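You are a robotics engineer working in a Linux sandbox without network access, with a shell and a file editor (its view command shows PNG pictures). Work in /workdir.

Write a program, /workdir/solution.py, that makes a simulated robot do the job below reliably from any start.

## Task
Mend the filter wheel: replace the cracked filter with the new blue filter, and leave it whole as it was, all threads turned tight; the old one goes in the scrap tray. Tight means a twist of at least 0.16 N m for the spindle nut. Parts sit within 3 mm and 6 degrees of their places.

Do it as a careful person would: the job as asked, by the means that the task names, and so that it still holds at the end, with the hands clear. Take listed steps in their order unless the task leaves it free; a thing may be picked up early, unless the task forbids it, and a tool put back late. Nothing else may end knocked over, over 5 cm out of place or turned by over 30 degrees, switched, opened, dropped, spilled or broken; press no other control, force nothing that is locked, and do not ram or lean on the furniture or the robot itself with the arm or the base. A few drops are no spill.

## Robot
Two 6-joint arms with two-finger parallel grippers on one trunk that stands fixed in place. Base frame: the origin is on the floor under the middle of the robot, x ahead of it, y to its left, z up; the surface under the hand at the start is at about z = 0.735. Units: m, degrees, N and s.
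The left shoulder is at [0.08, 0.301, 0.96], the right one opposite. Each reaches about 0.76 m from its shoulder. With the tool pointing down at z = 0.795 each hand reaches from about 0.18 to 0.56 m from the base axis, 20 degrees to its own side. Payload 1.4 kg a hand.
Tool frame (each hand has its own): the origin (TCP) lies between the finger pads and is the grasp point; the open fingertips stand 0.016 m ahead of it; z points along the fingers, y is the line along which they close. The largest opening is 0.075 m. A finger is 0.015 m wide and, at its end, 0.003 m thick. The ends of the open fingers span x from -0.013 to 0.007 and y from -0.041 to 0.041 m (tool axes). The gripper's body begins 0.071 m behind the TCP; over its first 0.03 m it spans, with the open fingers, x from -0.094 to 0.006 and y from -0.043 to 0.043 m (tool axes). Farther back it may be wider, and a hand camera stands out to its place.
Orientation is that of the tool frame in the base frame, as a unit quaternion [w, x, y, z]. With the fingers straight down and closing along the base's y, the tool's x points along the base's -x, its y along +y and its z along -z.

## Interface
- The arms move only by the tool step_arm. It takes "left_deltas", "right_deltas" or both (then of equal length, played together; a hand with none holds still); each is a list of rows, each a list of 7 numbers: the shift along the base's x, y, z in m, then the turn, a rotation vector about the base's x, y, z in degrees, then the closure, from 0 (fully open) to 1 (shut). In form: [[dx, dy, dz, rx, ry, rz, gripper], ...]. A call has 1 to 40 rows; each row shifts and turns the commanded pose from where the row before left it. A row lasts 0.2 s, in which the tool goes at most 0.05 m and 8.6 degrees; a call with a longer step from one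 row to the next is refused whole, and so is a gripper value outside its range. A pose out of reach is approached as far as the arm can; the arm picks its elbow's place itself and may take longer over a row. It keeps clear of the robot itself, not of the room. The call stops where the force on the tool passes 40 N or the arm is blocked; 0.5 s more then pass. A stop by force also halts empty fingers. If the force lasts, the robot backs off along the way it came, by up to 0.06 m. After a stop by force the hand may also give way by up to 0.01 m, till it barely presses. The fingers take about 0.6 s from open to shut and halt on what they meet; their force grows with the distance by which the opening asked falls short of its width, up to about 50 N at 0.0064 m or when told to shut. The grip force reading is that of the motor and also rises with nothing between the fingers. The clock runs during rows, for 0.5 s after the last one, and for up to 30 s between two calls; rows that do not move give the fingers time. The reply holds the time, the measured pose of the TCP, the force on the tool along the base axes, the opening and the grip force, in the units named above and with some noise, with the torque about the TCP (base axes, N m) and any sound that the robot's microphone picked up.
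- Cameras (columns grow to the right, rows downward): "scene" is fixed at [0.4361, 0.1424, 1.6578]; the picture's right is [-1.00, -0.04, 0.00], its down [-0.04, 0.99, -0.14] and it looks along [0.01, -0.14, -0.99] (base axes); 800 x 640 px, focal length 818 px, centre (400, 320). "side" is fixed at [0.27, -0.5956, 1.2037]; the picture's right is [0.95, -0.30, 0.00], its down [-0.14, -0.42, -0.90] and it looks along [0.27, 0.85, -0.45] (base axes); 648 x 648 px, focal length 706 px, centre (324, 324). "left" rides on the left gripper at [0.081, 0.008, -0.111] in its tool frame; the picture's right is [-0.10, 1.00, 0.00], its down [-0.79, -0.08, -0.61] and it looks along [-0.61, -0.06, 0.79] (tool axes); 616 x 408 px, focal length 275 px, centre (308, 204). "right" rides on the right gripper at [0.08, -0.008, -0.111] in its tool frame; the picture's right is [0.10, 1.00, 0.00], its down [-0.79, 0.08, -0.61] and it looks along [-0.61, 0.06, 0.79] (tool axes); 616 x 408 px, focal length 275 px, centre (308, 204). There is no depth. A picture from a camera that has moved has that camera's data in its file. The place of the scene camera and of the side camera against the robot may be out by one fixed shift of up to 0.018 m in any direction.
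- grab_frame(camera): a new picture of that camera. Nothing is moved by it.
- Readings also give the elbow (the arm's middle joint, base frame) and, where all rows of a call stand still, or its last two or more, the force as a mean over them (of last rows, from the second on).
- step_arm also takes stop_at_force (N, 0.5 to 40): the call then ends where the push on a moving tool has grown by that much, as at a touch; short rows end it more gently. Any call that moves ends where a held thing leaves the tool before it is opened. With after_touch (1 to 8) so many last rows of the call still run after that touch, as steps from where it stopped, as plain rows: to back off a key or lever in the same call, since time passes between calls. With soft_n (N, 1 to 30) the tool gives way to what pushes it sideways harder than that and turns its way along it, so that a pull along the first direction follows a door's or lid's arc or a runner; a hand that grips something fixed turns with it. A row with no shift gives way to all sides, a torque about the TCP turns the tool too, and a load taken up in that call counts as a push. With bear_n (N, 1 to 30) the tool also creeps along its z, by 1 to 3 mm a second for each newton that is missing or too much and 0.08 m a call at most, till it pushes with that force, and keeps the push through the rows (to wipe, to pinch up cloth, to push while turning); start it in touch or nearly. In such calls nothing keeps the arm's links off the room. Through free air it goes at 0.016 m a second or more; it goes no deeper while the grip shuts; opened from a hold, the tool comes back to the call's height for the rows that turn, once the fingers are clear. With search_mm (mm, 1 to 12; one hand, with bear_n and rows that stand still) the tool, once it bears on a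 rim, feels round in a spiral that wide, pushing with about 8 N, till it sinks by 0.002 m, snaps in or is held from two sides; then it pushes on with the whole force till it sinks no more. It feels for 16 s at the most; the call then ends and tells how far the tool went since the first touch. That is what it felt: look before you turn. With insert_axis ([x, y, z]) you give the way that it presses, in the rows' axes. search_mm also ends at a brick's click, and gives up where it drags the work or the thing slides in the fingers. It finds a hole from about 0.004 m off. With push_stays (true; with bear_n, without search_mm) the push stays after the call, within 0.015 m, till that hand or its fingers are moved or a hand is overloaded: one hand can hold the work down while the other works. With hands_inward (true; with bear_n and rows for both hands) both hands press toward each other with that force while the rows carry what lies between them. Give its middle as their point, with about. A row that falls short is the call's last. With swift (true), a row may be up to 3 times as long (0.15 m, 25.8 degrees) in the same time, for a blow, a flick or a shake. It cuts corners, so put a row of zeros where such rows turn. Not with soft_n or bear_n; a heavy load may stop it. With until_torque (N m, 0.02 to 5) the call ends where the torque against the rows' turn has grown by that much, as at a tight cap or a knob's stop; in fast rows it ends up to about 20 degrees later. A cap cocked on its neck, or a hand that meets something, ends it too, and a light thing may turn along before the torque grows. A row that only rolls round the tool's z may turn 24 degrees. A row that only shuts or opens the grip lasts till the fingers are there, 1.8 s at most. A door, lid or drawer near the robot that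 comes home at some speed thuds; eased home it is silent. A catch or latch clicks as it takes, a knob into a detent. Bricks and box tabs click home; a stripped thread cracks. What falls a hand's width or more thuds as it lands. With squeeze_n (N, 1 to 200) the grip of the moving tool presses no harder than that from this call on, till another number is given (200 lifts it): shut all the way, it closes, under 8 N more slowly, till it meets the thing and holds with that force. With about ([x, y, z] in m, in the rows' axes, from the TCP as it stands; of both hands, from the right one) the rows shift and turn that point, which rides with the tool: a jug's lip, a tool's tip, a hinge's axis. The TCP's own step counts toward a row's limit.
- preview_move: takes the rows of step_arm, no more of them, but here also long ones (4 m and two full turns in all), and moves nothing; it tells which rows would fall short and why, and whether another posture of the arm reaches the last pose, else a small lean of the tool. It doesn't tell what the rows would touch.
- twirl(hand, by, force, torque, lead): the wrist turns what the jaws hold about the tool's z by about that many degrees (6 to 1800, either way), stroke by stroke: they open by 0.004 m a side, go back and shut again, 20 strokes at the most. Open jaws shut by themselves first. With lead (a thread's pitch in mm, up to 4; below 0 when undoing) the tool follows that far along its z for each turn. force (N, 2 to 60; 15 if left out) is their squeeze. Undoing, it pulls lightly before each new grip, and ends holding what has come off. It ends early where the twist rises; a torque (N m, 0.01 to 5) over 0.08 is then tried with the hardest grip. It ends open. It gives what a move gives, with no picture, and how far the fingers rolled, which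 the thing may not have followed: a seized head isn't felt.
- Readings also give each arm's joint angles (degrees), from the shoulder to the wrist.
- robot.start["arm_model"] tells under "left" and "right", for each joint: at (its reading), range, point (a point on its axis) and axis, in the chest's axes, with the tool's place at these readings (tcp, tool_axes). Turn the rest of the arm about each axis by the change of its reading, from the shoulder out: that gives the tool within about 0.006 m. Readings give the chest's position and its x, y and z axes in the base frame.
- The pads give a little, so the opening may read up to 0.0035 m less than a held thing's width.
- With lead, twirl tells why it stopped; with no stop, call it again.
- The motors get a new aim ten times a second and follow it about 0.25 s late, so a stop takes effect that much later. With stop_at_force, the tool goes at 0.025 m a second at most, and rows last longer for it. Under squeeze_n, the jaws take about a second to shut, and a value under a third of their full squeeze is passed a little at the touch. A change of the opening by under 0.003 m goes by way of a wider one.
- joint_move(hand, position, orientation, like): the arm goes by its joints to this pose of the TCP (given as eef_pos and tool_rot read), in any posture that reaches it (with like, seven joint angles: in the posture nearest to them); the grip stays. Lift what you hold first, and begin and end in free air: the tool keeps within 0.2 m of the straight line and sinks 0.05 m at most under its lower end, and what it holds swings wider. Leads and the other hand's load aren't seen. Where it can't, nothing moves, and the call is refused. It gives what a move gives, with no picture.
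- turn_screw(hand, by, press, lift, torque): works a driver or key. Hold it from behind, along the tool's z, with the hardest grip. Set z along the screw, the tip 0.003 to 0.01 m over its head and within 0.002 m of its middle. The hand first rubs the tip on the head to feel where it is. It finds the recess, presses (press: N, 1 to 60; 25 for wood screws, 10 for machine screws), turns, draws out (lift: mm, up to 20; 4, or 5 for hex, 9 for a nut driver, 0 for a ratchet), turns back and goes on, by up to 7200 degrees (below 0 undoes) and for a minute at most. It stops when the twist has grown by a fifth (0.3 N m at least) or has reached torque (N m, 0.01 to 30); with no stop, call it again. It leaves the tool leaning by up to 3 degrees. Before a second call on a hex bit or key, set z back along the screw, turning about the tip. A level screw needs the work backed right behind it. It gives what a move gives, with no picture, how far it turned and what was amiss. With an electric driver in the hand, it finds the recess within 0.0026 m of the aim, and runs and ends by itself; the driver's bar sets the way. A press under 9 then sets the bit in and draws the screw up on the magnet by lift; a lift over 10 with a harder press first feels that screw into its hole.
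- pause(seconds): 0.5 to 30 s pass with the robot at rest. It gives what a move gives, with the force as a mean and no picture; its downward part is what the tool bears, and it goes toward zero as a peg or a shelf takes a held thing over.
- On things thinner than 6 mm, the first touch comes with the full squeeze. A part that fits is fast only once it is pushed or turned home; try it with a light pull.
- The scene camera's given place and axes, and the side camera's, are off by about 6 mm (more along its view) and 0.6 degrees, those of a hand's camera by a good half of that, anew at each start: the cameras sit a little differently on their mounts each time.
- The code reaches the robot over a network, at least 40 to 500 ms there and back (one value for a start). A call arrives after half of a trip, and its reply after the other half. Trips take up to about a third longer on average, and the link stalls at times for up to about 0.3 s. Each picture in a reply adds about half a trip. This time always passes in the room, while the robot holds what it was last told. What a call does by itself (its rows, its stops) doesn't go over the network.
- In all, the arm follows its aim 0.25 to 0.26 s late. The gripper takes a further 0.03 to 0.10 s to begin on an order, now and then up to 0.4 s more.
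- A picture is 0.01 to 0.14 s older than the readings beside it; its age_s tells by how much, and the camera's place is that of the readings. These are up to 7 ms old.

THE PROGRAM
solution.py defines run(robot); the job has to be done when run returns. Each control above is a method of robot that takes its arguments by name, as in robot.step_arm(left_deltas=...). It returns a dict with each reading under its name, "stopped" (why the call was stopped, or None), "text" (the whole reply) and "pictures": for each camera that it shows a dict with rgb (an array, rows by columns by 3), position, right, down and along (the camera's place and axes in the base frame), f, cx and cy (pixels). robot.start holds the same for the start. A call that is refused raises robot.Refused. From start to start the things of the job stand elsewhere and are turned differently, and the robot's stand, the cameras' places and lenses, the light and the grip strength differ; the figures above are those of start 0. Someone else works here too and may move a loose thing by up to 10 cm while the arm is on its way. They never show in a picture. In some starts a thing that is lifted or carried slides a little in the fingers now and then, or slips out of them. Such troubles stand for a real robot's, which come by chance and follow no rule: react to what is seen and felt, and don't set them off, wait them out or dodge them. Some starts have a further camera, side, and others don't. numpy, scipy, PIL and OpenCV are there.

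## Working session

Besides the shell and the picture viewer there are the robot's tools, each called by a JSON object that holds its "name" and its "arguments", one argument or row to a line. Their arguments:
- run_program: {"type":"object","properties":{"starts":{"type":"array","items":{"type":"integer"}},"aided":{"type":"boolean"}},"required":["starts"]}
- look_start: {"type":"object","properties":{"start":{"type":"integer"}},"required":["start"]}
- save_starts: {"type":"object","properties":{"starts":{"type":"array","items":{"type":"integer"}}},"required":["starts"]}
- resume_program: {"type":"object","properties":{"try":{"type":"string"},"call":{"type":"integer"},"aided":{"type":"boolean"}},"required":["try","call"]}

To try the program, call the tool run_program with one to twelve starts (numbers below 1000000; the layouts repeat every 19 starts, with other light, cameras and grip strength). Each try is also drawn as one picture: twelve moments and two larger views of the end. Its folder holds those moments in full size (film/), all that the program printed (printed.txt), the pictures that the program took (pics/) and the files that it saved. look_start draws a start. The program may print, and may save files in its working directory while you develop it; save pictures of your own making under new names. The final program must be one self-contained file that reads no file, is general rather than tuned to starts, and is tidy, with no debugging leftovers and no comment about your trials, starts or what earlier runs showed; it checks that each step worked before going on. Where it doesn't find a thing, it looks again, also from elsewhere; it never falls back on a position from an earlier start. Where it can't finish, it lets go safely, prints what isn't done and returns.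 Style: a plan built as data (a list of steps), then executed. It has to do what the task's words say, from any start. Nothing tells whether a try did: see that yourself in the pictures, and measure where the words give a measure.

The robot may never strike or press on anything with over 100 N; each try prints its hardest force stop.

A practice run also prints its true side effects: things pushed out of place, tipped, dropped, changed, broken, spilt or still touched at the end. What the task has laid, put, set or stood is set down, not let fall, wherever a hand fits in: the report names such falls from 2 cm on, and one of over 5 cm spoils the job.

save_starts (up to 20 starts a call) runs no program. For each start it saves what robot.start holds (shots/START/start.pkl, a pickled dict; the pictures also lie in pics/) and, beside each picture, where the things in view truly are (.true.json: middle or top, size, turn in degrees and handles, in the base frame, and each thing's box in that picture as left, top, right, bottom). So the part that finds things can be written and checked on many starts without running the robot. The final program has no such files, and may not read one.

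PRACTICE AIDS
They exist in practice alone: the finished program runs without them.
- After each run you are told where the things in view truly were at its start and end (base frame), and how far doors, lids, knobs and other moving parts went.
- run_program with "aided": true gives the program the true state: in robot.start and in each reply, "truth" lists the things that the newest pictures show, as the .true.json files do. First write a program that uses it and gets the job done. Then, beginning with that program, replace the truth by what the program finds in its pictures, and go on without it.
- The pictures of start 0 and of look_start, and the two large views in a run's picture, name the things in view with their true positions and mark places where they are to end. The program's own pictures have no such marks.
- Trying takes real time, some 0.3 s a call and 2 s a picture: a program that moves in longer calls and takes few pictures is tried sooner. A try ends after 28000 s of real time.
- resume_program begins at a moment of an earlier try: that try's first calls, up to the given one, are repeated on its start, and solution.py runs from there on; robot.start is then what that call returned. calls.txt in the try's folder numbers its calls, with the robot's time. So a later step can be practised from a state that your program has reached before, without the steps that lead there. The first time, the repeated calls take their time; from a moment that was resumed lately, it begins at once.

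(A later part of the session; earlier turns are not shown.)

View /workdir/v/a.png

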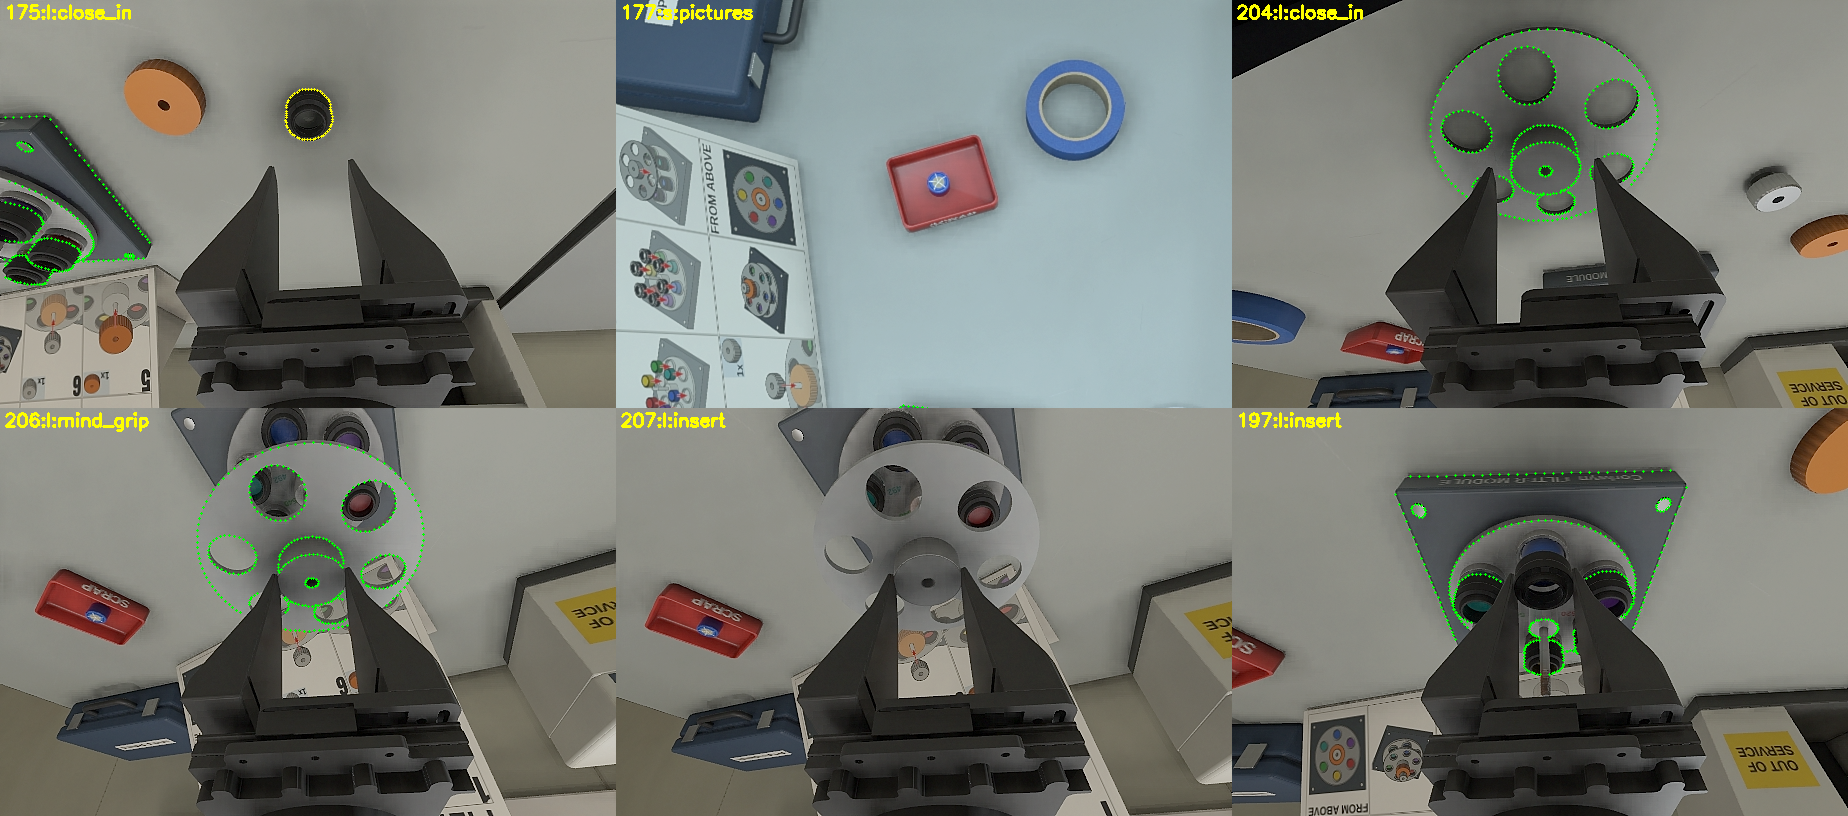

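```bash
cd /workdir && wc -l src/*.py && cat src/a_geom.py src/b_vision.py
```

```text
   99 src/a_geom.py
  326 src/b_vision.py
   85 src/c_kin.py
   59 src/d_shapes.py
  106 src/dev.py
  135 src/e_things.py
   13 src/exp.py
  115 src/f_arm.py
  140 src/g_scene.py
  432 src/h_job.py
 1510 total
from dataclasses import dataclass
from functools import cached_property
from itertools import islice

import cv2
import numpy as np
from scipy.spatial.transform import Rotation

inv = np.linalg.inv
norm = np.linalg.norm
MM = 0.001
UP = np.array([0.0, 0.0, 1.0])
TABLE = 0.735
CELL = 0.01
GRID = np.mgrid[0.12:0.92:CELL, -0.56:0.68:CELL]
BENCH = np.c_[GRID.reshape(2, -1).T, np.full(GRID[0].size, TABLE)]


# ---------------------------------------------------------------- poses

def pose(rot=None, at=(0, 0, 0)):
    matrix = np.eye(4)
    if rot is not None:
        matrix[:3, :3] = rot
    matrix[:3, 3] = at
    return matrix


def turn(vector):
    """Rotation matrix of a rotation vector in degrees."""
    return Rotation.from_rotvec(np.array(vector, float), degrees=True).as_matrix()


def turn_of(rot):
    return Rotation.from_matrix(rot).as_rotvec(degrees=True)


def spun(degrees):
    return pose(turn(UP * degrees))


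def shift(x=0.0, y=0.0, z=0.0):
    return pose(at=(x, y, z))


def raised(frame, height):
    return shift(z=height) @ frame


def levelled(frame, z):
    """The same spot and heading, upright at height z."""
    return pose(turn(UP * heading(frame[:3, 0])), (*frame[:2, 3], z))


def between(start, end, count):
    """`count` evenly spaced poses that lead from `start` to `end`."""
    spin, way = turn_of(end[:3, :3] @ start[:3, :3].T), end[:3, 3] - start[:3, 3]
    return [pose(turn(spin * share) @ start[:3, :3], start[:3, 3] + way * share)
            for share in np.arange(1, count + 1) / count]


def apart(one, other):
    """Level distance between two poses."""
    return norm(one[:2, 3] - other[:2, 3])


def angle_between(one, other):
    return norm(turn_of(one[:3, :3] @ other[:3, :3].T))


def tilt_of(frame):
    return np.degrees(np.arccos(np.clip(frame[2, 2], -1, 1)))


def carry(frame, points):
    return np.asarray(points) @ frame[:3, :3].T + frame[:3, 3]


def heading(vector):
    return np.degrees(np.arctan2(vector[1], vector[0]))


def wrap(degrees, period=360.0):
    return (degrees + period / 2) % period - period / 2


def unit(vectors):
    return vectors / np.maximum(norm(vectors, axis=-1, keepdims=True), 1e-12)


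def tool_turn(yaw, lean):
    """Fingers down, leaning out by `lean` towards the heading `yaw`."""
    return turn(UP * yaw) @ turn([0, -lean, 0]) @ np.diag([-1.0, 1.0, -1.0])




def yaw_of(tool):
    return heading(np.cross(tool[:3, 1], UP))
# ---------------------------------------------------------------- pictures

class View:
    """A picture with its camera; `fingers` masks what the hand itself hides."""

    def __init__(self, picture, camera=None):
        axes = np.array([picture["right"], picture["down"], picture["along"]]).T
        self.given = pose(Rotation.from_matrix(axes).as_matrix(), picture["position"])
        self.camera = self.given if camera is None else camera
        self.rgb = np.asarray(picture["rgb"])
        self.image = cv2.GaussianBlur(self.rgb.astype(np.float32), (0, 0), 0.6)
        self.focal = picture["f"]
        self.centre = np.array([picture["cx"], picture["cy"]]) - 0.5
        self.fingers = np.zeros(self.rgb.shape[:2], np.uint8)

    @property
    def eye(self):
        return self.camera[:3, 3]

    def project(self, points):
        local = (np.asarray(points) - self.eye) @ self.camera[:3, :3]
        return local[..., :2] / np.maximum(local[..., 2:], 1e-3) * self.focal + self.centre

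    def normals(self, points, tangents):
        along = unit(self.project(points + 1e-4 * tangents) - self.project(points))
        return np.stack([along[..., 1], -along[..., 0]], -1)

    def shows(self, pixels, margin=4):
        size = np.array(self.rgb.shape[1::-1])
        inside = ((pixels > margin) & (pixels < size - 1 - margin)).all(-1)
        index = np.clip(pixels, 0, size - 1).astype(int)
        return inside & (self.fingers[index[..., 1], index[..., 0]] == 0)

    def sample(self, pixels, image=None, fast=False):
        pixels = np.asarray(pixels, np.float32)
        flat = pixels.reshape(-1, pixels.shape[-2], 2)
        image = self.image if image is None else image
        values = cv2.remap(image, flat[..., 0], flat[..., 1], cv2.INTER_LINEAR if fast else cv2.INTER_CUBIC,
                           borderMode=cv2.BORDER_REPLICATE)
        return values.reshape(pixels.shape[:-1] + image.shape[2:])

    @cached_property
    def table(self):
        """Mask of the bare table top: the largest smooth, colourless region."""
        level = np.log(cv2.GaussianBlur(self.image, (0, 0), 1.0) + 8)
        slope = np.hypot(cv2.Sobel(level, -1, 1, 0), cv2.Sobel(level, -1, 0, 1)).max(2) / 8
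        smooth = (slope < 0.016) & (self.fingers == 0) & (np.ptp(level, axis=2) < 0.45)
        smooth = cv2.morphologyEx(smooth.astype(np.uint8), cv2.MORPH_OPEN, np.ones((3, 3), np.uint8))
        count, labels = cv2.connectedComponents(smooth, connectivity=4)
        pixels = self.project(BENCH)
        column, row = pixels[self.shows(pixels)].astype(int).T
        votes = np.bincount(labels[row, column], minlength=count + 1)
        votes[0] = 0
        return (labels == votes.argmax()) & (votes.max() > 0)

    @cached_property
    def colours(self):
        """Hue (degrees), saturation and brightness, with the table as the white."""
        white = np.median(self.image[self.table if self.table.sum() > 500 else self.fingers == 0], axis=0)
        return cv2.cvtColor(self.image / np.maximum(white, 1), cv2.COLOR_RGB2HSV)

    def coverage(self, mask, centres, radius):
        """Which share of a level circle about each centre the mask covers."""
        pixels = self.project(centres[:, None] + circle(radius, 0, spacing=radius)[0])
        return (self.sample(pixels, mask.astype(np.float32), fast=True) * self.shows(pixels)).mean(1)

    def edges(self, pixels, normals, reach):
        """Offset and strength of the best edge within `reach` pixels along each normal."""
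        steps = np.arange(-reach - 1, reach + 1.01, 0.5)
        across = np.c_[-normals[:, 1], normals[:, 0]][:, None]
        line = pixels[:, None] + steps[None, :, None] * normals[:, None]
        profile = sum(self.sample(line + side * across) for side in (-0.7, 0, 0.7)) / 3
        slope = norm(profile[:, 2:] - profile[:, :-2], axis=2)
        steps = steps[1:-1]
        inner = slope[:, 1:-1]
        peaks = (inner >= slope[:, :-2]) & (inner >= slope[:, 2:])
        merit = peaks * inner * np.exp(-0.5 * (steps[1:-1] / (0.8 * reach)) ** 2)
        rows, best = np.arange(len(pixels)), merit.argmax(1) + 1
        before, peak, after = (slope[rows, best + k] for k in (-1, 0, 1))
        offset = steps[best] + 0.25 * (before - after) / np.minimum(before - 2 * peak + after, -1e-6)
        return offset, peak * (merit.max(1) > 0)


NEAR, FAR = 1, -1


def circle(radius, z, only=0, at=(0.0, 0.0), spacing=2.0 * MM):
    """Points, tangents and sides of a level edge; `only` keeps its NEAR or FAR half."""
    count = int(np.clip(2 * np.pi * radius / spacing, 14, 110))
    angle = np.arange(count) * 2 * np.pi / count
    cos, sin = np.cos(angle), np.sin(angle)
    return (np.c_[at[0] + radius * cos, at[1] + radius * sin, np.full(count, z)],
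            np.c_[-sin, cos, np.zeros(count)], np.full(count, only))


def segment(start, end, count, only=0):
    start, end = np.array(start, float), np.array(end, float)
    share = (np.arange(count)[:, None] + 0.5) / count
    return start + share * (end - start), np.tile(unit(end - start), (count, 1)), np.full(count, only)


def joined(pieces):
    return tuple(np.concatenate(part) for part in zip(*pieces))


def hidden(points, eye, drums, slack=0.6 * MM):
    """Which points lie behind upright drums (x, y, radius, foot, top) as seen from `eye`."""
    ray = eye - points
    rise = np.where(abs(ray[:, 2]) < 1e-6, 1e-6, ray[:, 2])
    result = np.zeros(len(points), bool)
    for x, y, radius, foot, top in drums:
        enter = np.clip((foot + abs(slack) / 2 - points[:, 2]) / rise, 0, 1)
        leave = np.clip((top - slack - points[:, 2]) / rise, 0, 1)
        off = points[:, :2] - (x, y)
        nearest = np.clip(-(off * ray[:, :2]).sum(1) / ((ray[:, :2] ** 2).sum(1) + 1e-12), enter, leave)
        result |= (leave > enter) & (norm(off + nearest[:, None] * ray[:, :2], axis=1) < radius - slack)
    return result


class Shape:
    """A rigid thing: its edges, the drums that hide edges, drums whose flanks show, and
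    further drums that only count as obstacles."""

    def __init__(self, edges, drums, flanks=(), walls=()):
        self.edges, self.drums, self.flanks, self.walls = map(list, (edges, drums, flanks, walls))
        self.solids = np.array(self.drums + self.flanks + self.walls)

    def __add__(self, other):
        return Shape(self.edges + other.edges, self.drums + other.drums,
                     self.flanks + other.flanks, self.walls + other.walls)

    def contour(self, eye):
        """All edge points and tangents, and which of them face an eye in the shape's frame."""
        pieces = list(self.edges)
        for x, y, radius, foot, top in self.flanks:
            distance = norm(eye[:2] - (x, y))
            if distance > 1.5 * radius:
                for side in (-1, 1):
                    angle = np.arctan2(eye[1] - y, eye[0] - x) + side * np.arccos(radius / distance)
                    u, v = x + radius * np.cos(angle), y + radius * np.sin(angle)
                    pieces.append(segment((u, v, foot), (u, v, top), max(2, int((top - foot) / (2.6 * MM)))))
        points, tangents, only = joined(pieces)
        facing = only * (np.cross(tangents, UP) * (eye - points)).sum(1) >= 0
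        return points, tangents, facing & ~hidden(points, eye, self.drums)

    def seen(self, view, place, others=()):
        points, tangents, seen = self.contour(carry(inv(place), view.eye))
        placed = carry(place, points)
        seen &= view.shows(view.project(placed))
        for shape, where in others:
            back = inv(where)
            seen &= ~hidden(carry(back, placed), carry(back, view.eye), shape.drums, -1.5 * MM)
        return points, tangents, seen

    def outline(self, view, place, others=()):
        """The edge points, with tangents, that the view shows of the thing at `place`."""
        points, tangents, seen = self.seen(view, place, others)
        return points[seen], tangents[seen]


@dataclass
class Fit:
    """A place found in a picture, the share of the outline that matched, and its scatter."""
    place: np.ndarray
    share: float
    count: int
    scatter: np.ndarray


def nudged(place, change):
    return place @ pose(turn(change[:3]), change[3:])


def track(view, shape, guess, spread, others=(), reaches=(6, 5, 4, 3, 2, 2), start=None):
    """Fit a shape's edges to a picture. `spread` is the prior about `guess`: three
    turns (degrees) and three shifts (m) in the shape's own axes."""
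    spread = np.array(spread, float)
    relative = np.eye(4) if start is None else inv(guess) @ start
    change = np.r_[turn_of(relative[:3, :3]), relative[:3, 3]]
    probes = np.diag([1e-3] * 3 + [1e-6] * 3)
    for reach in reaches:
        place = nudged(guess, change)
        points, tangents = shape.outline(view, place, others)
        if len(points) < 10:
            return Fit(guess, 0.0, 0, spread)
        pixels = view.project(carry(place, points))
        normals = view.normals(carry(place, points), tangents @ place[:3, :3].T)
        offset, strength = view.edges(pixels, normals, reach)
        found = pixels + offset[:, None] * normals
        trust = np.clip((strength - 3) / 12, 0, 1)

        def misfit(trial):
            return ((view.project(carry(nudged(guess, trial), points)) - found) * normals).sum(1)

        base = misfit(change)
        slopes = np.array([(misfit(change + probe) - base) / probe.sum() for probe in probes]).T
        step = np.zeros(6)
        for _ in range(6):
            error = base + slopes @ step
            weight = trust / (1 + (error / (0.2 * reach)) ** 2) / 0.4 ** 2
            normal = slopes.T @ (weight[:, None] * slopes) + np.diag(spread ** -2.0)
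            step = -np.linalg.solve(normal, slopes.T @ (weight * base) + change / spread ** 2)
        change = change + step
    matched = (abs(base + slopes @ step) < 0.6) & (strength > 5)
    return Fit(nudged(guess, change), matched.mean(), int(matched.sum()), np.sqrt(np.diag(inv(normal))))


def comb(view, shape, guess, span, yaws=(0,), others=()):
    """Slide and spin a shape about a guess: its best place for each yaw, the likeliest first."""
    pitch = 1.4 * norm(view.eye - guess[:3, 3]) / view.focal
    line = np.arange(-span, span + 1e-9, max(pitch, span / 22))
    grid = np.array([(x, y, 0) for x in line for y in line])
    found = []
    for yaw in yaws:
        place = guess @ spun(yaw)
        points, tangents = shape.outline(view, place, others)
        if len(points) < 15:
            continue
        thin = slice(None, None, 1 + len(points) // 120)
        points, tangents = carry(place, points[thin]), tangents[thin] @ place[:3, :3].T
        pixels, out = view.project(points + grid[:, None]), 1.3 * view.normals(points, tangents)
        step = norm(view.sample(pixels + out, fast=True) - view.sample(pixels - out, fast=True), axis=-1)
        score = (step / (step + 12) * view.shows(pixels)).mean(1)
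        found.append((score.max(), pose(at=grid[score.argmax()]) @ place))
    return [place for _, place in sorted(found, key=lambda pair: -pair[0])]


# ---------------------------------------------------------------- the hand in its own picture

MOUNT = {"left": pose(turn([-28.488, -31.356, 91.734]), (0.0805, 0.0080, -0.1107)),
         "right": pose(turn([-30.596, -27.718, 81.108]), (0.0805, -0.0078, -0.1106))}
FINGER = MM * np.array([[-41.9, 1.8, -27.0], [-7.6, -0.3, 11.5], [5.8, 0.2, 16.45],
                        [7.05, 2.7, 16.15], [7.2, 7.5, -11.9], [7.4, 21.7, -46.0]])
WRIST = np.array([-0.044, 0, -0.1663])
FULL_OPENING = 0.0752


def finger_corners(side, opening):
    return (FINGER + (0, opening / 2, 0)) * (1, side, 1)


def finger_edges(opening):
    """Outline points of both fingers in the tool's frame; normals point off the finger."""
    pieces = []
    for side in (-1, 1):
        corners = finger_corners(side, opening)
        for k, count in enumerate((16, 6, 2, 12, 16)):
            points, tangents, _ = segment(corners[k], corners[k + 1], count)
            pieces.append((points, side * tangents))
    return joined(pieces)


def finger_skin():
    """Points all over one shut finger, about 3 mm apart."""
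    corners = np.vstack([FINGER, MM * np.array([[-85, 2, -60], [7, 0, -60], [-60, 15, -60]])])
    shares = np.array([(a, b, 40 - a - b) for a in range(41) for b in range(41 - a)]) / 40
    faces = ((1, 2, 3), (1, 3, 4), (0, 1, 4), (0, 4, 5), (0, 5, 8), (0, 6, 8), (0, 1, 2), (0, 2, 7), (0, 6, 7))
    points = np.vstack([FINGER] + [shares @ corners[list(face)] for face in faces])
    return points[np.unique(np.floor(points / (3.5 * MM)), axis=0, return_index=True)[1]]


SKIN = finger_skin()


def hand_points(opening):
    """Points on the fingers, the camera with its stalk, and the wrist, in the tool's frame."""
    cube = np.mgrid[-1:2, -1:2, -1:2].reshape(3, -1).T
    lens = np.array([0.081, 0, -0.111])
    return np.vstack([(SKIN + (0, opening / 2, 0)) * (1, side, 1) for side in (-1, 1)]
                     + [lens + cube * (0.011, 0.019, 0.011), np.linspace(lens, (0, 0, -0.111), 8),
                        WRIST + 0.04 * unit(cube)])


def mask_fingers(view, tool, opening):
    height, width = view.fingers.shape
    lowest = height
    for side in (-1, 1):
        corners = view.project(carry(tool, finger_corners(side, opening)))
        lowest = min(lowest, corners[0, 1] - 3)
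        feet = [(corners[-1, 0] + side * 70, corners[-1, 1] + 60), (corners[0, 0], height)]
        cv2.fillPoly(view.fingers, [np.int32(np.round(np.vstack([corners, feet])))], 1)
    view.fingers[int(lowest):, width // 6:-width // 8] = 1
    view.fingers = cv2.dilate(view.fingers, np.ones((5, 5), np.uint8))


def find_mount(side, shots):
    """The camera's true place on the hand, from (picture, opening) pairs; None if unclear."""
    nominal = MOUNT[side]
    views = [(View(picture, nominal), *finger_edges(opening)) for picture, opening in shots]
    grid = np.mgrid[-10:10.1:1.25, -10:10.1:1.25, -10:10.1:1.25].reshape(3, -1).T * MM
    contrast = 0
    for view, points, tangents in views:
        grey = cv2.GaussianBlur(view.image.mean(2), (0, 0), 1.5)
        pixels, out = view.project(points - grid[:, None]), 2 * view.normals(points, tangents)
        step = view.sample(pixels + out, grey) - view.sample(pixels - out, grey)
        contrast = contrast + np.clip(step, -20, 60).sum(1)
    change = np.r_[0, 0, 0, grid[contrast.argmax()]]
    spread = np.array([0.25] * 3 + [2.5 * MM] * 3)
    probes = np.diag([1e-3] * 3 + [1e-6] * 3)

    def mounted(trial):
        return pose(turn(trial[:3]) @ nominal[:3, :3], nominal[:3, 3] + trial[3:])

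    def pixels_at(trial):
        for view, _, _ in views:
            view.camera = mounted(trial)
        return [view.project(points) for view, points, _ in views]

    for reach in (4, 3, 2, 2, 2):
        pixels = pixels_at(change)
        normals = [view.normals(points, tangents) for view, points, tangents in views]
        found = [view.edges(p, n, reach) for (view, _, _), p, n in zip(views, pixels, normals)]
        offset, strength = (np.concatenate(part) for part in zip(*found))
        pixels, normals = np.vstack(pixels), np.vstack(normals)
        slopes = np.array([((np.vstack(pixels_at(change + probe)) - pixels) * normals).sum(1) / probe.sum()
                           for probe in probes]).T
        step = np.zeros(6)
        for _ in range(6):
            weight = (strength > 10) / (1 + ((slopes @ step - offset) / (0.15 * reach)) ** 2) / 0.3 ** 2
            normal = slopes.T @ (weight[:, None] * slopes) + np.diag(spread ** -2.0)
            step = np.linalg.solve(normal, slopes.T @ (weight * offset) - change / spread ** 2)
        change = change + step
    matched = (abs(slopes @ step - offset) < 0.6) & (strength > 10)
    return mounted(change) if matched.mean() > 0.55 else None
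```

```bash
cd /workdir && cat src/c_kin.py src/d_shapes.py src/e_things.py
```

```text
# ---------------------------------------------------------------- reach

ARM_FOOT = {"left": np.array([0.06, 0.3, 0.96]), "right": np.array([0.06, -0.3, 0.96])}
UPPER_ARM, FOREARM, FOREARM_KINK = 0.264, 0.2523, 13.76


def joint_slack(side, tool):
    """Degrees left to the nearest joint limit at this tool pose; negative out of reach."""
    wrist = carry(tool, WRIST) - ARM_FOOT[side]
    out = unit(wrist * (1, 1, 0))
    across = np.cross(UP, out)
    fingers = tool[:3, 2]
    link = unit(fingers - (fingers @ across) * across)
    reach = wrist - 0.074 * link - 0.02 * out
    span = norm(reach)
    if span >= UPPER_ARM + FOREARM:
        return -1000 * (span - UPPER_ARM - FOREARM) - 10
    elbow = np.arccos((span ** 2 - UPPER_ARM ** 2 - FOREARM ** 2) / (2 * UPPER_ARM * FOREARM))
    shoulder = (np.arctan2(reach @ out, reach[2])
                - np.arctan2(FOREARM * np.sin(elbow), UPPER_ARM + FOREARM * np.cos(elbow)))
    pitch = np.degrees(np.arctan2(link @ out, link[2]) - shoulder - elbow) - FOREARM_KINK
    roll = np.degrees(np.arccos(np.clip(tool[:3, 0] @ np.cross(across, link), -1, 1)))
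    return min(88 - abs(wrap(pitch)), 118 - roll, (np.degrees(elbow) - 10) / 2, 161 - np.degrees(elbow))


def joint_lines(side, tool):
    """A point on each joint's axis, and that axis, from the shoulder to the wrist."""
    foot, fingers = ARM_FOOT[side], tool[:3, 2]
    wrist = carry(tool, WRIST)
    out = unit((wrist - foot) * (1, 1, 0))
    across = np.cross(UP, out)
    link = unit(fingers - (fingers @ across) * across)
    shoulder, knuckle = foot + 0.02 * out, wrist - 0.074 * link
    span = min(norm(knuckle - shoulder), UPPER_ARM + FOREARM - 1e-6)
    line = unit(knuckle - shoulder)
    along = (span ** 2 + UPPER_ARM ** 2 - FOREARM ** 2) / (2 * span)
    elbow = shoulder + along * line + np.sqrt(UPPER_ARM ** 2 - along ** 2) * np.cross(line, across)
    return [(foot, UP), (shoulder, across), (elbow, across), (knuckle, across),
            (wrist, np.cross(across, link)), (wrist, fingers)]


class Calibration:
    """Where the tool truly is, given its reading: joint offsets and sag, fitted to
    sightings of the module, plus what the newest sighting left unexplained."""

    NOISE = np.array([0.15] * 3 + [0.7 * MM] * 3)

    def __init__(self, side):
        self.side = side
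        self.sightings = []
        self.weights = np.zeros(self.effects(pose(tool_turn(0, 0), ARM_FOOT[side] + (0.3, 0, 0))).shape[1])
        self.rest = np.zeros(6)

    def effects(self, reading):
        at, mass = reading[:3, 3], carry(reading, (-0.04, 0, -0.12))
        lines = joint_lines(self.side, reading)
        screws = [np.r_[axis, np.radians(np.cross(axis, at - point))] for point, axis in lines]
        sags = [4 * screw * (np.cross(UP, mass - point) @ axis)
                for screw, (point, axis) in zip(screws[1:5], lines[1:5])]
        shifts = [np.r_[0, 0, 0, axis] for axis in np.diag([20, 20, 8]) * MM]
        mount = [np.r_[0, 0, 0, 0.4 * MM * axis] for axis in reading[:3, :3].T]
        return np.array([2.5 * screw for screw in screws] + sags + shifts + mount).T

    def learn(self, reading, truth, doubt):
        error = np.r_[turn_of(truth[:3, :3] @ reading[:3, :3].T), truth[:3, 3] - reading[:3, 3]]
        effects, noise = self.effects(reading), np.hypot(self.NOISE, doubt)
        self.sightings.append((reading[:3, 3], reading[:3, 2], effects / noise[:, None], error / noise))
        alike = [sum(norm(at - a) < 0.02 and norm(way - w) < 0.1 for a, w, _, _ in self.sightings)
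                 for at, way, _, _ in self.sightings]
        rows = np.vstack([s[2] / np.sqrt(n) for s, n in zip(self.sightings, alike)])
        values = np.concatenate([s[3] / np.sqrt(n) for s, n in zip(self.sightings, alike)])
        self.weights = np.linalg.solve(rows.T @ rows + np.eye(rows.shape[1]), rows.T @ values)
        self.rest = (error - effects @ self.weights) * (self.NOISE / noise) ** 2

    def truth(self, reading):
        error = self.effects(reading) @ self.weights + self.rest
        return pose(turn(error[:3]) @ reading[:3, :3], reading[:3, 3] + error[3:])

    def reading(self, truth):
        reading = truth
        for _ in range(4):
            reading = reading @ inv(self.truth(reading)) @ truth
        return reading




# ---------------------------------------------------------------- shapes of the parts
# Each shape stands on its own origin; sizes are in millimetres.

def rim(radius, z, only=0, at=(0, 0), spacing=2.0):
    return circle(radius * MM, z * MM, only, np.multiply(at, MM), spacing * MM)


def drum(radius, foot, top, at=(0, 0)):
    return tuple(MM * np.array([*at, radius, foot, top]))


def oblong(half_x, half_y, z, only, cut=0.0):
    """The four edges of a level rectangle, each `cut` short of the corners."""
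    corners = MM * np.array([(half_x * x, half_y * y, z) for x, y in CORNERS])
    return [segment(a + unit(b - a) * cut * MM, b - unit(b - a) * cut * MM, 30, only)
            for a, b in zip(np.roll(corners, 1, 0), corners)]


def fence(half_x, half_y, radius, top):
    """A row of drums along a rectangle."""
    return [drum(radius, 0, top, point[:2] / MM) for point in joined(oblong(half_x, half_y, 0, 0))[0]]


def ring_shape(z=0.0, at=(0, 0), spacing=2.0):
    return Shape([rim(15.8, z, NEAR, at, spacing), rim(15.8, z + 12.6, FAR, at, spacing)],
                 [drum(15.8, z, z + 12.6, at)], [drum(15.75, z + 1, z + 12, at)],
                 [drum(13, z, z + 17, at)])


def open_module(vacant):
    """The module without its cover, and without the filter and ring of one slot."""
    collars = [drum(13.5, 32, 36, at) for at in SLOTS]
    wheel = PLATE + Shape([rim(9.75, 55.4)], [drum(9.7, 32, 55.4), drum(3, 55.4, 103)] + collars,
                          walls=[drum(6, 55.4, 103)])
    return sum((ring_shape(43, at, 2.5) for slot, at in enumerate(SLOTS) if slot != vacant), wheel)


PITCH, THREAD = 1 * MM, 6 * MM
CORNERS = [(-1, -1), (1, -1), (1, 1), (-1, 1)]
SLOTS = [45 * turn(UP * angle)[:2, 0] for angle in range(30, 360, 60)]
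PLATE = Shape(oblong(79.8, 79.8, 20.5, FAR) + oblong(79.25, 79.25, 1.9, NEAR) + [rim(66, 31.5)]
              + [rim(3.8, 23.4, 0, (69.07 * x, 69.07 * y)) for x, y in CORNERS],
              [drum(66, 26, 31.5)], walls=fence(70, 70, 10, 23))
SHUT_MODULE = PLATE + Shape([rim(64.05, 59.9, FAR)] + [rim(13.37, 60, 0, at, 3) for at in SLOTS],
                            [drum(64, 55, 59.9), drum(19.5, 60, 76), drum(23, 76, 90), drum(14, 90, 115)]
                            + [drum(17, 32, 56, at) for at in SLOTS])
NUT = Shape([rim(12.1, 18, spacing=1.5), rim(13.15, 7, NEAR, spacing=1.5), rim(3.3, 18)],
            [drum(12.1, 7, 18)], [drum(13.3, 8, 16)])
PULLEY = Shape([rim(22.25, 14), rim(22.25, 0.3, NEAR), rim(3.45, 14)], [drum(22.25, 0.3, 14)],
               [drum(22.5, 1, 13)])
COVER = Shape([rim(64, 4), rim(19, 19.75), rim(18.85, 4, NEAR), rim(3.6, 20)]
              + [rim(13.37, 4, 0, at, 2.5) for at in SLOTS],
              [drum(18.85, 4, 19.75), drum(64, 0, 4)], [drum(18.85, 5, 19)])
RING = ring_shape()
FILTER = Shape([rim(12.4, 0, NEAR, spacing=1.5), rim(12.2, 17.2, FAR, spacing=1.5)],
               [drum(12.2, 0, 17.2)], [drum(12.5, 1, 16)])
TRAY = Shape(oblong(55, 41.2, 25, FAR, 8) + oblong(54, 41.2, 1, NEAR, 8), [], walls=fence(53, 39, 2.5, 25))


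# ---------------------------------------------------------------- the things, and finding them

@dataclass
class Berth:
    """A pose that rides on a base: the module, the tray, a hand, or the table (None)."""
    base: object
    local: np.ndarray

    @property
    def place(self):
        return self.local if self.base is None else self.base.place @ self.local


@dataclass
class Grip:
    """How a part is held: the fingertips' height over its foot, the opening on the way to it,
    the width that it reads (all mm), and the squeeze (N)."""
    tips: float
    opening: float
    width: float
    squeeze: float


@dataclass(eq=False)
class Thing:
    """Sizes in mm. `period`: the turn after which it looks the same again, 0 if it is round.
    `seat`: its height in the module. `lead_in`: how far over the seat it meets its guide."""
    name: str
    shape: Shape
    radius: float
    height: float
    tint: object
    period: float = 0
    grip: Grip = None
    seat: float = 0
    lead_in: float = 0
    at: Berth = None
    lost: bool = True

    def __post_init__(self):
        self.body = self.shape

    @property
    def place(self):
        return self.at.place

    @property
    def base(self):
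        return self.at and self.at.base

    def put_at(self, place, base=None):
        self.at = Berth(base, place if base is None else inv(base.place) @ place)
        self.lost = False

    def mask(self, view):
        return self.tint(*np.moveaxis(view.colours, 2, 0)) & ~view.table


def coloured(wanted, tolerance):
    return lambda hue, saturation, value: (abs(wrap(hue - wanted)) < tolerance) & (saturation > 0.28)


def shaded(darkest, brightest):
    return lambda hue, saturation, value: ((darkest < value) & (value < brightest)
                                           & (saturation * value < 0.25))


def make_things():
    blue, filter_grip = coloured(220, 25), Grip(8.5, 34, 24.0, 12)
    things = [
        Thing("module", SHUT_MODULE, 88, 62, shaded(0, 9), 180),
        Thing("scrap tray", TRAY, 48, 25, coloured(0, 14), 180),
        Thing("new filter", FILTER, 12.5, 18, blue, 0, filter_grip, 32, 5),
        Thing("cracked filter", FILTER, 12.5, 18, blue, 0, filter_grip, 32, 5),
        Thing("baffle ring", RING, 16, 17, shaded(0, 0.45), 0, Grip(3, 40, 31.0, 15), 43, 7),
        Thing("wheel cover", COVER, 64, 20, shaded(0.3, 9), 60, Grip(7, 55, 36.7, 25), 56, 47),
        Thing("belt pulley", PULLEY, 22.5, 14, coloured(24, 14), 0, Grip(2.5, 62, 43.3, 15), 76, 27),
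        Thing("spindle nut", NUT, 13, 18, shaded(0.35, 9), 0, Grip(3, 40, 24.7, 30), 96, 7)]
    return {thing.name: thing for thing in things}


def tint_share(view, thing, feet):
    """How much of the thing's colour shows where it would stand, for each of these feet."""
    mask = thing.mask(view)
    return np.mean([view.coverage(mask, feet + UP * high * thing.height * MM, wide * thing.radius * MM)
                    for wide, high in ((0.4, 0.5), (0.9, 0.15), (0.8, 0.9))], 0)


def likely_spots(view, thing, count=4):
    """Spots with the thing's colour on them and bare table round them, the likeliest first."""
    radius = thing.radius * MM
    around = view.coverage(view.table, BENCH, 1.4 * radius + 0.02)
    score = tint_share(view, thing, BENCH) * np.minimum(around + 0.5, 2.5 * around).clip(0, 1)
    for _ in range(count):
        if score.max() < 0.25:
            return
        near = norm(BENCH - BENCH[score.argmax()], axis=1) < 1.5 * radius + CELL
        yield np.average(BENCH[near], 0, np.maximum(score[near] - 0.8 * score.max(), 0))
        score[near] = 0


def search(view, thing, spread, others=(), accept=lambda fit: True):
    """Fit a thing that stands on the table: near its last place first, then anywhere."""
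    def guesses():
        span, half = 0.011 + 0.3 * thing.radius * MM, thing.period / 2
        facing = np.eye(4)
        if thing.at:
            facing = levelled(thing.place, TABLE if thing.lost else thing.place[2, 3])
            yield 0.8, facing
            for place in comb(view, thing.shape, facing, span, (0, -4, 4) if half else (0,), others):
                yield 0.62, place
        for spot in likely_spots(view, thing):
            yaws = np.arange(-half, half, 4) if half else (0,)
            for place in comb(view, thing.shape, pose(facing[:3, :3], spot), span, yaws, others)[:4]:
                yield 0.62, place

    for least, guess in guesses():
        fit = track(view, thing.shape, guess, spread, others)
        if 0.35 < fit.share < 0.8:
            fit = track(view, thing.shape, guess, spread, others, (8, 6, 5, 4, 3, 2, 2), fit.place)
        if (fit.share > least and fit.count > 12 + thing.radius and accept(fit)
                and tint_share(view, thing, fit.place[None, :3, 3])[0] > 0.25):
            return fit
    return None


def glass_colour(view, centre):
    """Strength of the colour seen through a small level disc; None if the picture lacks it."""
    pixels = view.project(centre + np.vstack([circle(radius * MM, 0)[0] for radius in (1.5, 3, 4)]))
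    if not view.shows(pixels).all():
        return None
    hue, saturation, _ = view.sample(pixels[None], view.colours, fast=True)[0].T
    return abs((saturation * np.exp(1j * np.radians(hue))).mean())
```

```bash
cd /workdir && cat src/f_arm.py src/g_scene.py
```

```text
# ---------------------------------------------------------------- cameras and arms

class Mishap(Exception):
    """A step went wrong in a way that another attempt may mend."""


class FixedCamera:
    def __init__(self, robot, name):
        self.robot, self.name, self.camera = robot, name, None

    @property
    def aligned(self):
        return self.camera is not None

    def look(self):
        return View(self.robot.grab_frame(camera=self.name)["pictures"][self.name], self.camera)

    def align(self, view, correction, doubt):
        self.camera = view.camera = correction @ view.camera


class Arm:
    """One arm with its hand and camera. All poses are true ones, not readings."""

    def __init__(self, robot, side):
        self.robot, self.side = robot, side
        self.calibration = Calibration(side)
        self.mount = None
        self.closure = 0.0
        self.load = None
        self.home = pose(tool_turn(0, 0), (0.27, 0.42 if side == "left" else -0.42, 0.98))
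        self.note(robot.start)

    def note(self, reply):
        w, x, y, z = reply[self.side + "_tool_rot"]
        self.reading = pose(Rotation.from_quat([x, y, z, w]).as_matrix(), reply[self.side + "_eef_pos"])
        self.opening = reply[self.side + "_grip_width"]
        self.twist = reply[self.side + "_wrist_torque"][2]
        self.stopped = reply.get("stopped")

    @property
    def place(self):
        return self.calibration.truth(self.reading)

    @property
    def aligned(self):
        return len(self.calibration.sightings) >= 3

    def slack(self, tool):
        return joint_slack(self.side, tool @ inv(self.place) @ self.reading)

    def send(self, rows, **options):
        rows = [[float(value) for value in (*row, self.closure)] for row in rows]
        self.note(self.robot.step_arm(**{self.side + "_deltas": rows}, **options))
        if self.load and self.opening < (self.load.grip.width - 7) * MM:
            part, self.load = self.load, None
            part.put_at(part.place)
            part.lost = True
            raise Mishap(f"the {part.name} slipped out of the fingers")

    def follow(self, poses, **options):
        """Change the command by as much as these poses differ from one to the next."""
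        readings = [self.calibration.reading(place) for place in poses]
        self.send([(*(b[:3, 3] - a[:3, 3]), *turn_of(b[:3, :3] @ a[:3, :3].T))
                   for a, b in zip(readings, readings[1:])], **options)

    def move(self, goal, pace=0.025):
        """Go straight to a pose, `pace` metres a row."""
        start = self.place
        rows = max(norm(goal[:3, 3] - start[:3, 3]) / pace, angle_between(goal, start) / 7)
        self.follow([start] + between(start, goal, min(int(rows) + 1, 40)))
        if self.stopped:
            raise Mishap(f"the {self.side} arm was stopped: {self.stopped}")

    def feel(self, distance, stride=2 * MM, limit=2.2 * MM):
        """Go straight up (or down, if negative) in short strides, as long as the hand keeps up.
        Takes back what it fell behind by, and tells whether it got all the way."""
        count = int(np.ceil(abs(distance) / stride))
        stride, aim, lag = distance / count, self.place, 0.0
        for _ in range(count):
            before = self.place[2, 3]
            self.follow([aim, raised(aim, stride)])
            aim = raised(aim, stride)
            lag = max(0.0, 0.9 * lag + abs(stride) - np.sign(stride) * (self.place[2, 3] - before))
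            if lag > limit or self.stopped:
                self.follow([aim, raised(aim, -np.sign(stride) * lag)])
                return False
        return True

    def jaws(self, opening, **options):
        self.closure = float(np.clip(1 - opening / FULL_OPENING, 0, 1))
        self.send([np.zeros(6)], **options)

    def picture(self):
        return self.robot.grab_frame(camera=self.side)["pictures"][self.side]

    def find_camera(self):
        """Learn how the camera sits on the hand, from the fingers in its picture."""
        shots = []
        for opening in (0.03, 0.075):
            self.jaws(opening)
            shots.append((self.picture(), self.opening))
        self.mount = find_mount(self.side, shots)
        return self.mount is not None

    def look(self):
        view = View(self.picture(), self.place @ self.mount)
        mask_fingers(view, self.place, self.opening)
        return view

    def align(self, view, correction, doubt):
        self.calibration.learn(self.reading, correction @ self.place, doubt)
        view.camera = self.place @ self.mount


# ---------------------------------------------------------------- what is where

# How far a fit may stray from its guess: three turns (degrees), three shifts (m).
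ANY_WAY = (4, 4, 4, 20 * MM, 20 * MM, 20 * MM)
ON_TABLE = (0.5, 0.5, 5, 10 * MM, 10 * MM, 0.5 * MM)
ON_AXIS = (1, 1, 2, 0.2 * MM, 0.2 * MM, 2 * MM)
JUST_GRIPPED = (0.5, 0.5, 2, 1.5 * MM, 1.5 * MM, 0.3 * MM)
SLID = (4, 4, 4, 3 * MM, 3 * MM, 3 * MM)

CLUTTER_HEIGHT = 0.045


class Scene:
    """The things and the bare table, kept up to date from pictures. The module is the landmark
    by which every camera is set right."""

    def __init__(self):
        self.things = make_things()
        self.module, self.tray = self.things["module"], self.things["scrap tray"]
        self.bare = np.zeros(len(BENCH), bool)
        self.slot = None

    def seat_of(self, part):
        spot = SLOTS[self.slot] if part.seat < self.things["wheel cover"].seat else (0, 0)
        return Berth(self.module, shift(*np.multiply((*spot, part.seat), MM)))

    def assume_whole(self, slot):
        self.slot, self.module.body = slot, open_module(slot)
        for part in self.things.values():
            if part.grip and part.name != "new filter":
                part.put_at(self.seat_of(part).place, self.module)
        nut = self.things["spindle nut"]
        nut.put_at(raised(nut.place, -THREAD), self.module)

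    def others(self, thing):
        return [other for other in self.things.values() if other is not thing and not other.lost]

    def screens(self, thing):
        """What may hide a thing's edges. A seated cover counts among the module's own edges."""
        return [(other.body, other.place) for other in self.others(thing)
                if not (thing is self.module and other.name == "wheel cover" and other.base is thing)]

    def observe(self, camera):
        """A new picture. If the module shows in it, it sets the camera right (`view.sure`)."""
        view, module, cover = camera.look(), self.module, self.things["wheel cover"]
        module.shape = SHUT_MODULE if self.slot is None or cover.base is module else module.body
        screens, fit = self.screens(module), None
        if module.lost or len(module.shape.outline(view, module.place, screens)[0]) > 130:
            fit = search(view, module, ANY_WAY, screens)
        if fit:
            if module.lost or camera.aligned and (apart(fit.place, module.place) > 0.02
                                                  or angle_between(fit.place, module.place) > 6):
                module.put_at(levelled(fit.place, TABLE))
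            camera.align(view, module.place @ inv(fit.place), fit.scatter)
        view.sure = fit is not None
        return view

    def map_table(self, view):
        self.bare |= view.coverage(view.table, BENCH, 2 * MM) > 0.9

    def locate(self, view, thing):
        """Bring a thing's place up to date; tells whether the picture shows it."""
        if thing.base is self.module and not thing.lost:
            fit = track(view, thing.shape, thing.place, ON_AXIS, self.screens(thing))
            if not view.sure or fit.share < 0.5:
                return False
            thing.put_at(raised(thing.place, fit.place[2, 3] - thing.place[2, 3]), self.module)
            return True

        def unclaimed(fit):
            return all(apart(fit.place, other.place) > 0.8 * other.radius * MM
                       for other in self.others(thing) if other.base is None and other.grip or
                       other is self.module or other is self.tray)

        fit = search(view, thing, ON_TABLE, self.screens(thing), unclaimed)
        if fit:
            thing.put_at(levelled(fit.place, fit.place[2, 3]))
        return fit is not None

    def room(self, ignoring=None):
        """For each cell of the table, the distance to the nearest thing or unseen place."""
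        bare = np.pad(self.bare.reshape(GRID.shape[1:]).astype(np.uint8), 1)
        room = CELL * cv2.distanceTransform(bare, cv2.DIST_L2, 5)[1:-1, 1:-1].ravel() + 0.015
        for thing in self.others(ignoring):
            if not isinstance(thing.base, Arm):
                outer = (1.3 if thing.period == 180 else 1) * thing.radius * MM
                room = np.minimum(room, norm(BENCH[:, :2] - thing.place[:2, 3], axis=1) - outer)
        return room

    def obstacles(self, ignoring=None):
        """Drums (x, y, radius, top) of the known things, and of whatever else is on the table."""
        known, unknown = [], ~self.bare
        for thing in self.things.values():
            if thing.lost or isinstance(thing.base, Arm):
                continue
            unknown &= norm(BENCH[:, :2] - thing.place[:2, 3], axis=1) > 1.3 * thing.radius * MM + 0.025
            if thing is not ignoring:
                solids = thing.body.solids
                tops = carry(thing.place, solids[:, [0, 1, 4]])
                known.append(np.c_[tops[:, :2], solids[:, 2], tops[:, 2]])
        rest = BENCH[unknown]
        return np.vstack(known), np.c_[rest[:, :2], np.full(len(rest), 0.003), rest[:, 2] + CLUTTER_HEIGHT]


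def gaps(points, drums, within=0.03):
    """How near the points come to each of the drums that are close at all."""
    points = points[points[:, 2] < drums[:, 3].max(initial=0) + within]
    if not len(points):
        return np.zeros(0)
    margin = drums[:, 2:3] + within
    drums = drums[((drums[:, :2] > points[:, :2].min(0) - margin)
                   & (drums[:, :2] < points[:, :2].max(0) + margin)).all(1)]
    level = norm(points[:, None, :2] - drums[:, :2], axis=2) - drums[:, 2]
    return np.maximum(level, points[:, None, 2] - drums[:, 3]).min(0)


def grasp(part, place, yaw, lean):
    """The tool pose that holds an upright part standing at `place`."""
    rot = tool_turn(yaw, lean)
    ahead = np.clip((lean - 28) / 5, -4, 2.5)
    tips = place[:3, 3] + turn(UP * yaw) @ (ahead * MM, 0, part.grip.tips * MM)
    return pose(rot, tips - rot @ (FINGER[2] * (1, 0, 1)))


def awkwardness(arm, tool, part, obstacles, headroom):
    """What speaks against working at this pose: little reach left, and things close by."""
    slack = min(arm.slack(tool), arm.slack(raised(tool, headroom)) + 3)
    if slack < 5 or abs(yaw_of(tool)) > 86 or carry(tool, WRIST)[0] < 0.17:
        return np.inf
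    points = carry(tool, np.vstack([hand_points(gap * MM) for gap in (part.grip.opening, part.grip.width)]))
    known, unknown = (gaps(points, drums) for drums in obstacles)
    if known.min(initial=1) < -0.5 * MM or points[:, 2].min() < TABLE + 1 * MM:
        return np.inf
    nearest = np.sort(known)[:6]
    crowding = (np.clip(1 - nearest / 0.012, 0, 1) ** 2).sum()
    crowding += 4 * np.clip(1 - unknown.min(initial=1) / 0.012, 0, 1)
    aside = abs(wrap(yaw_of(tool) - heading(tool[:3, 3] - ARM_FOOT[arm.side])))
    return 2 * crowding + max(0, 14 - slack) / 4 + (aside / 70) ** 2
```

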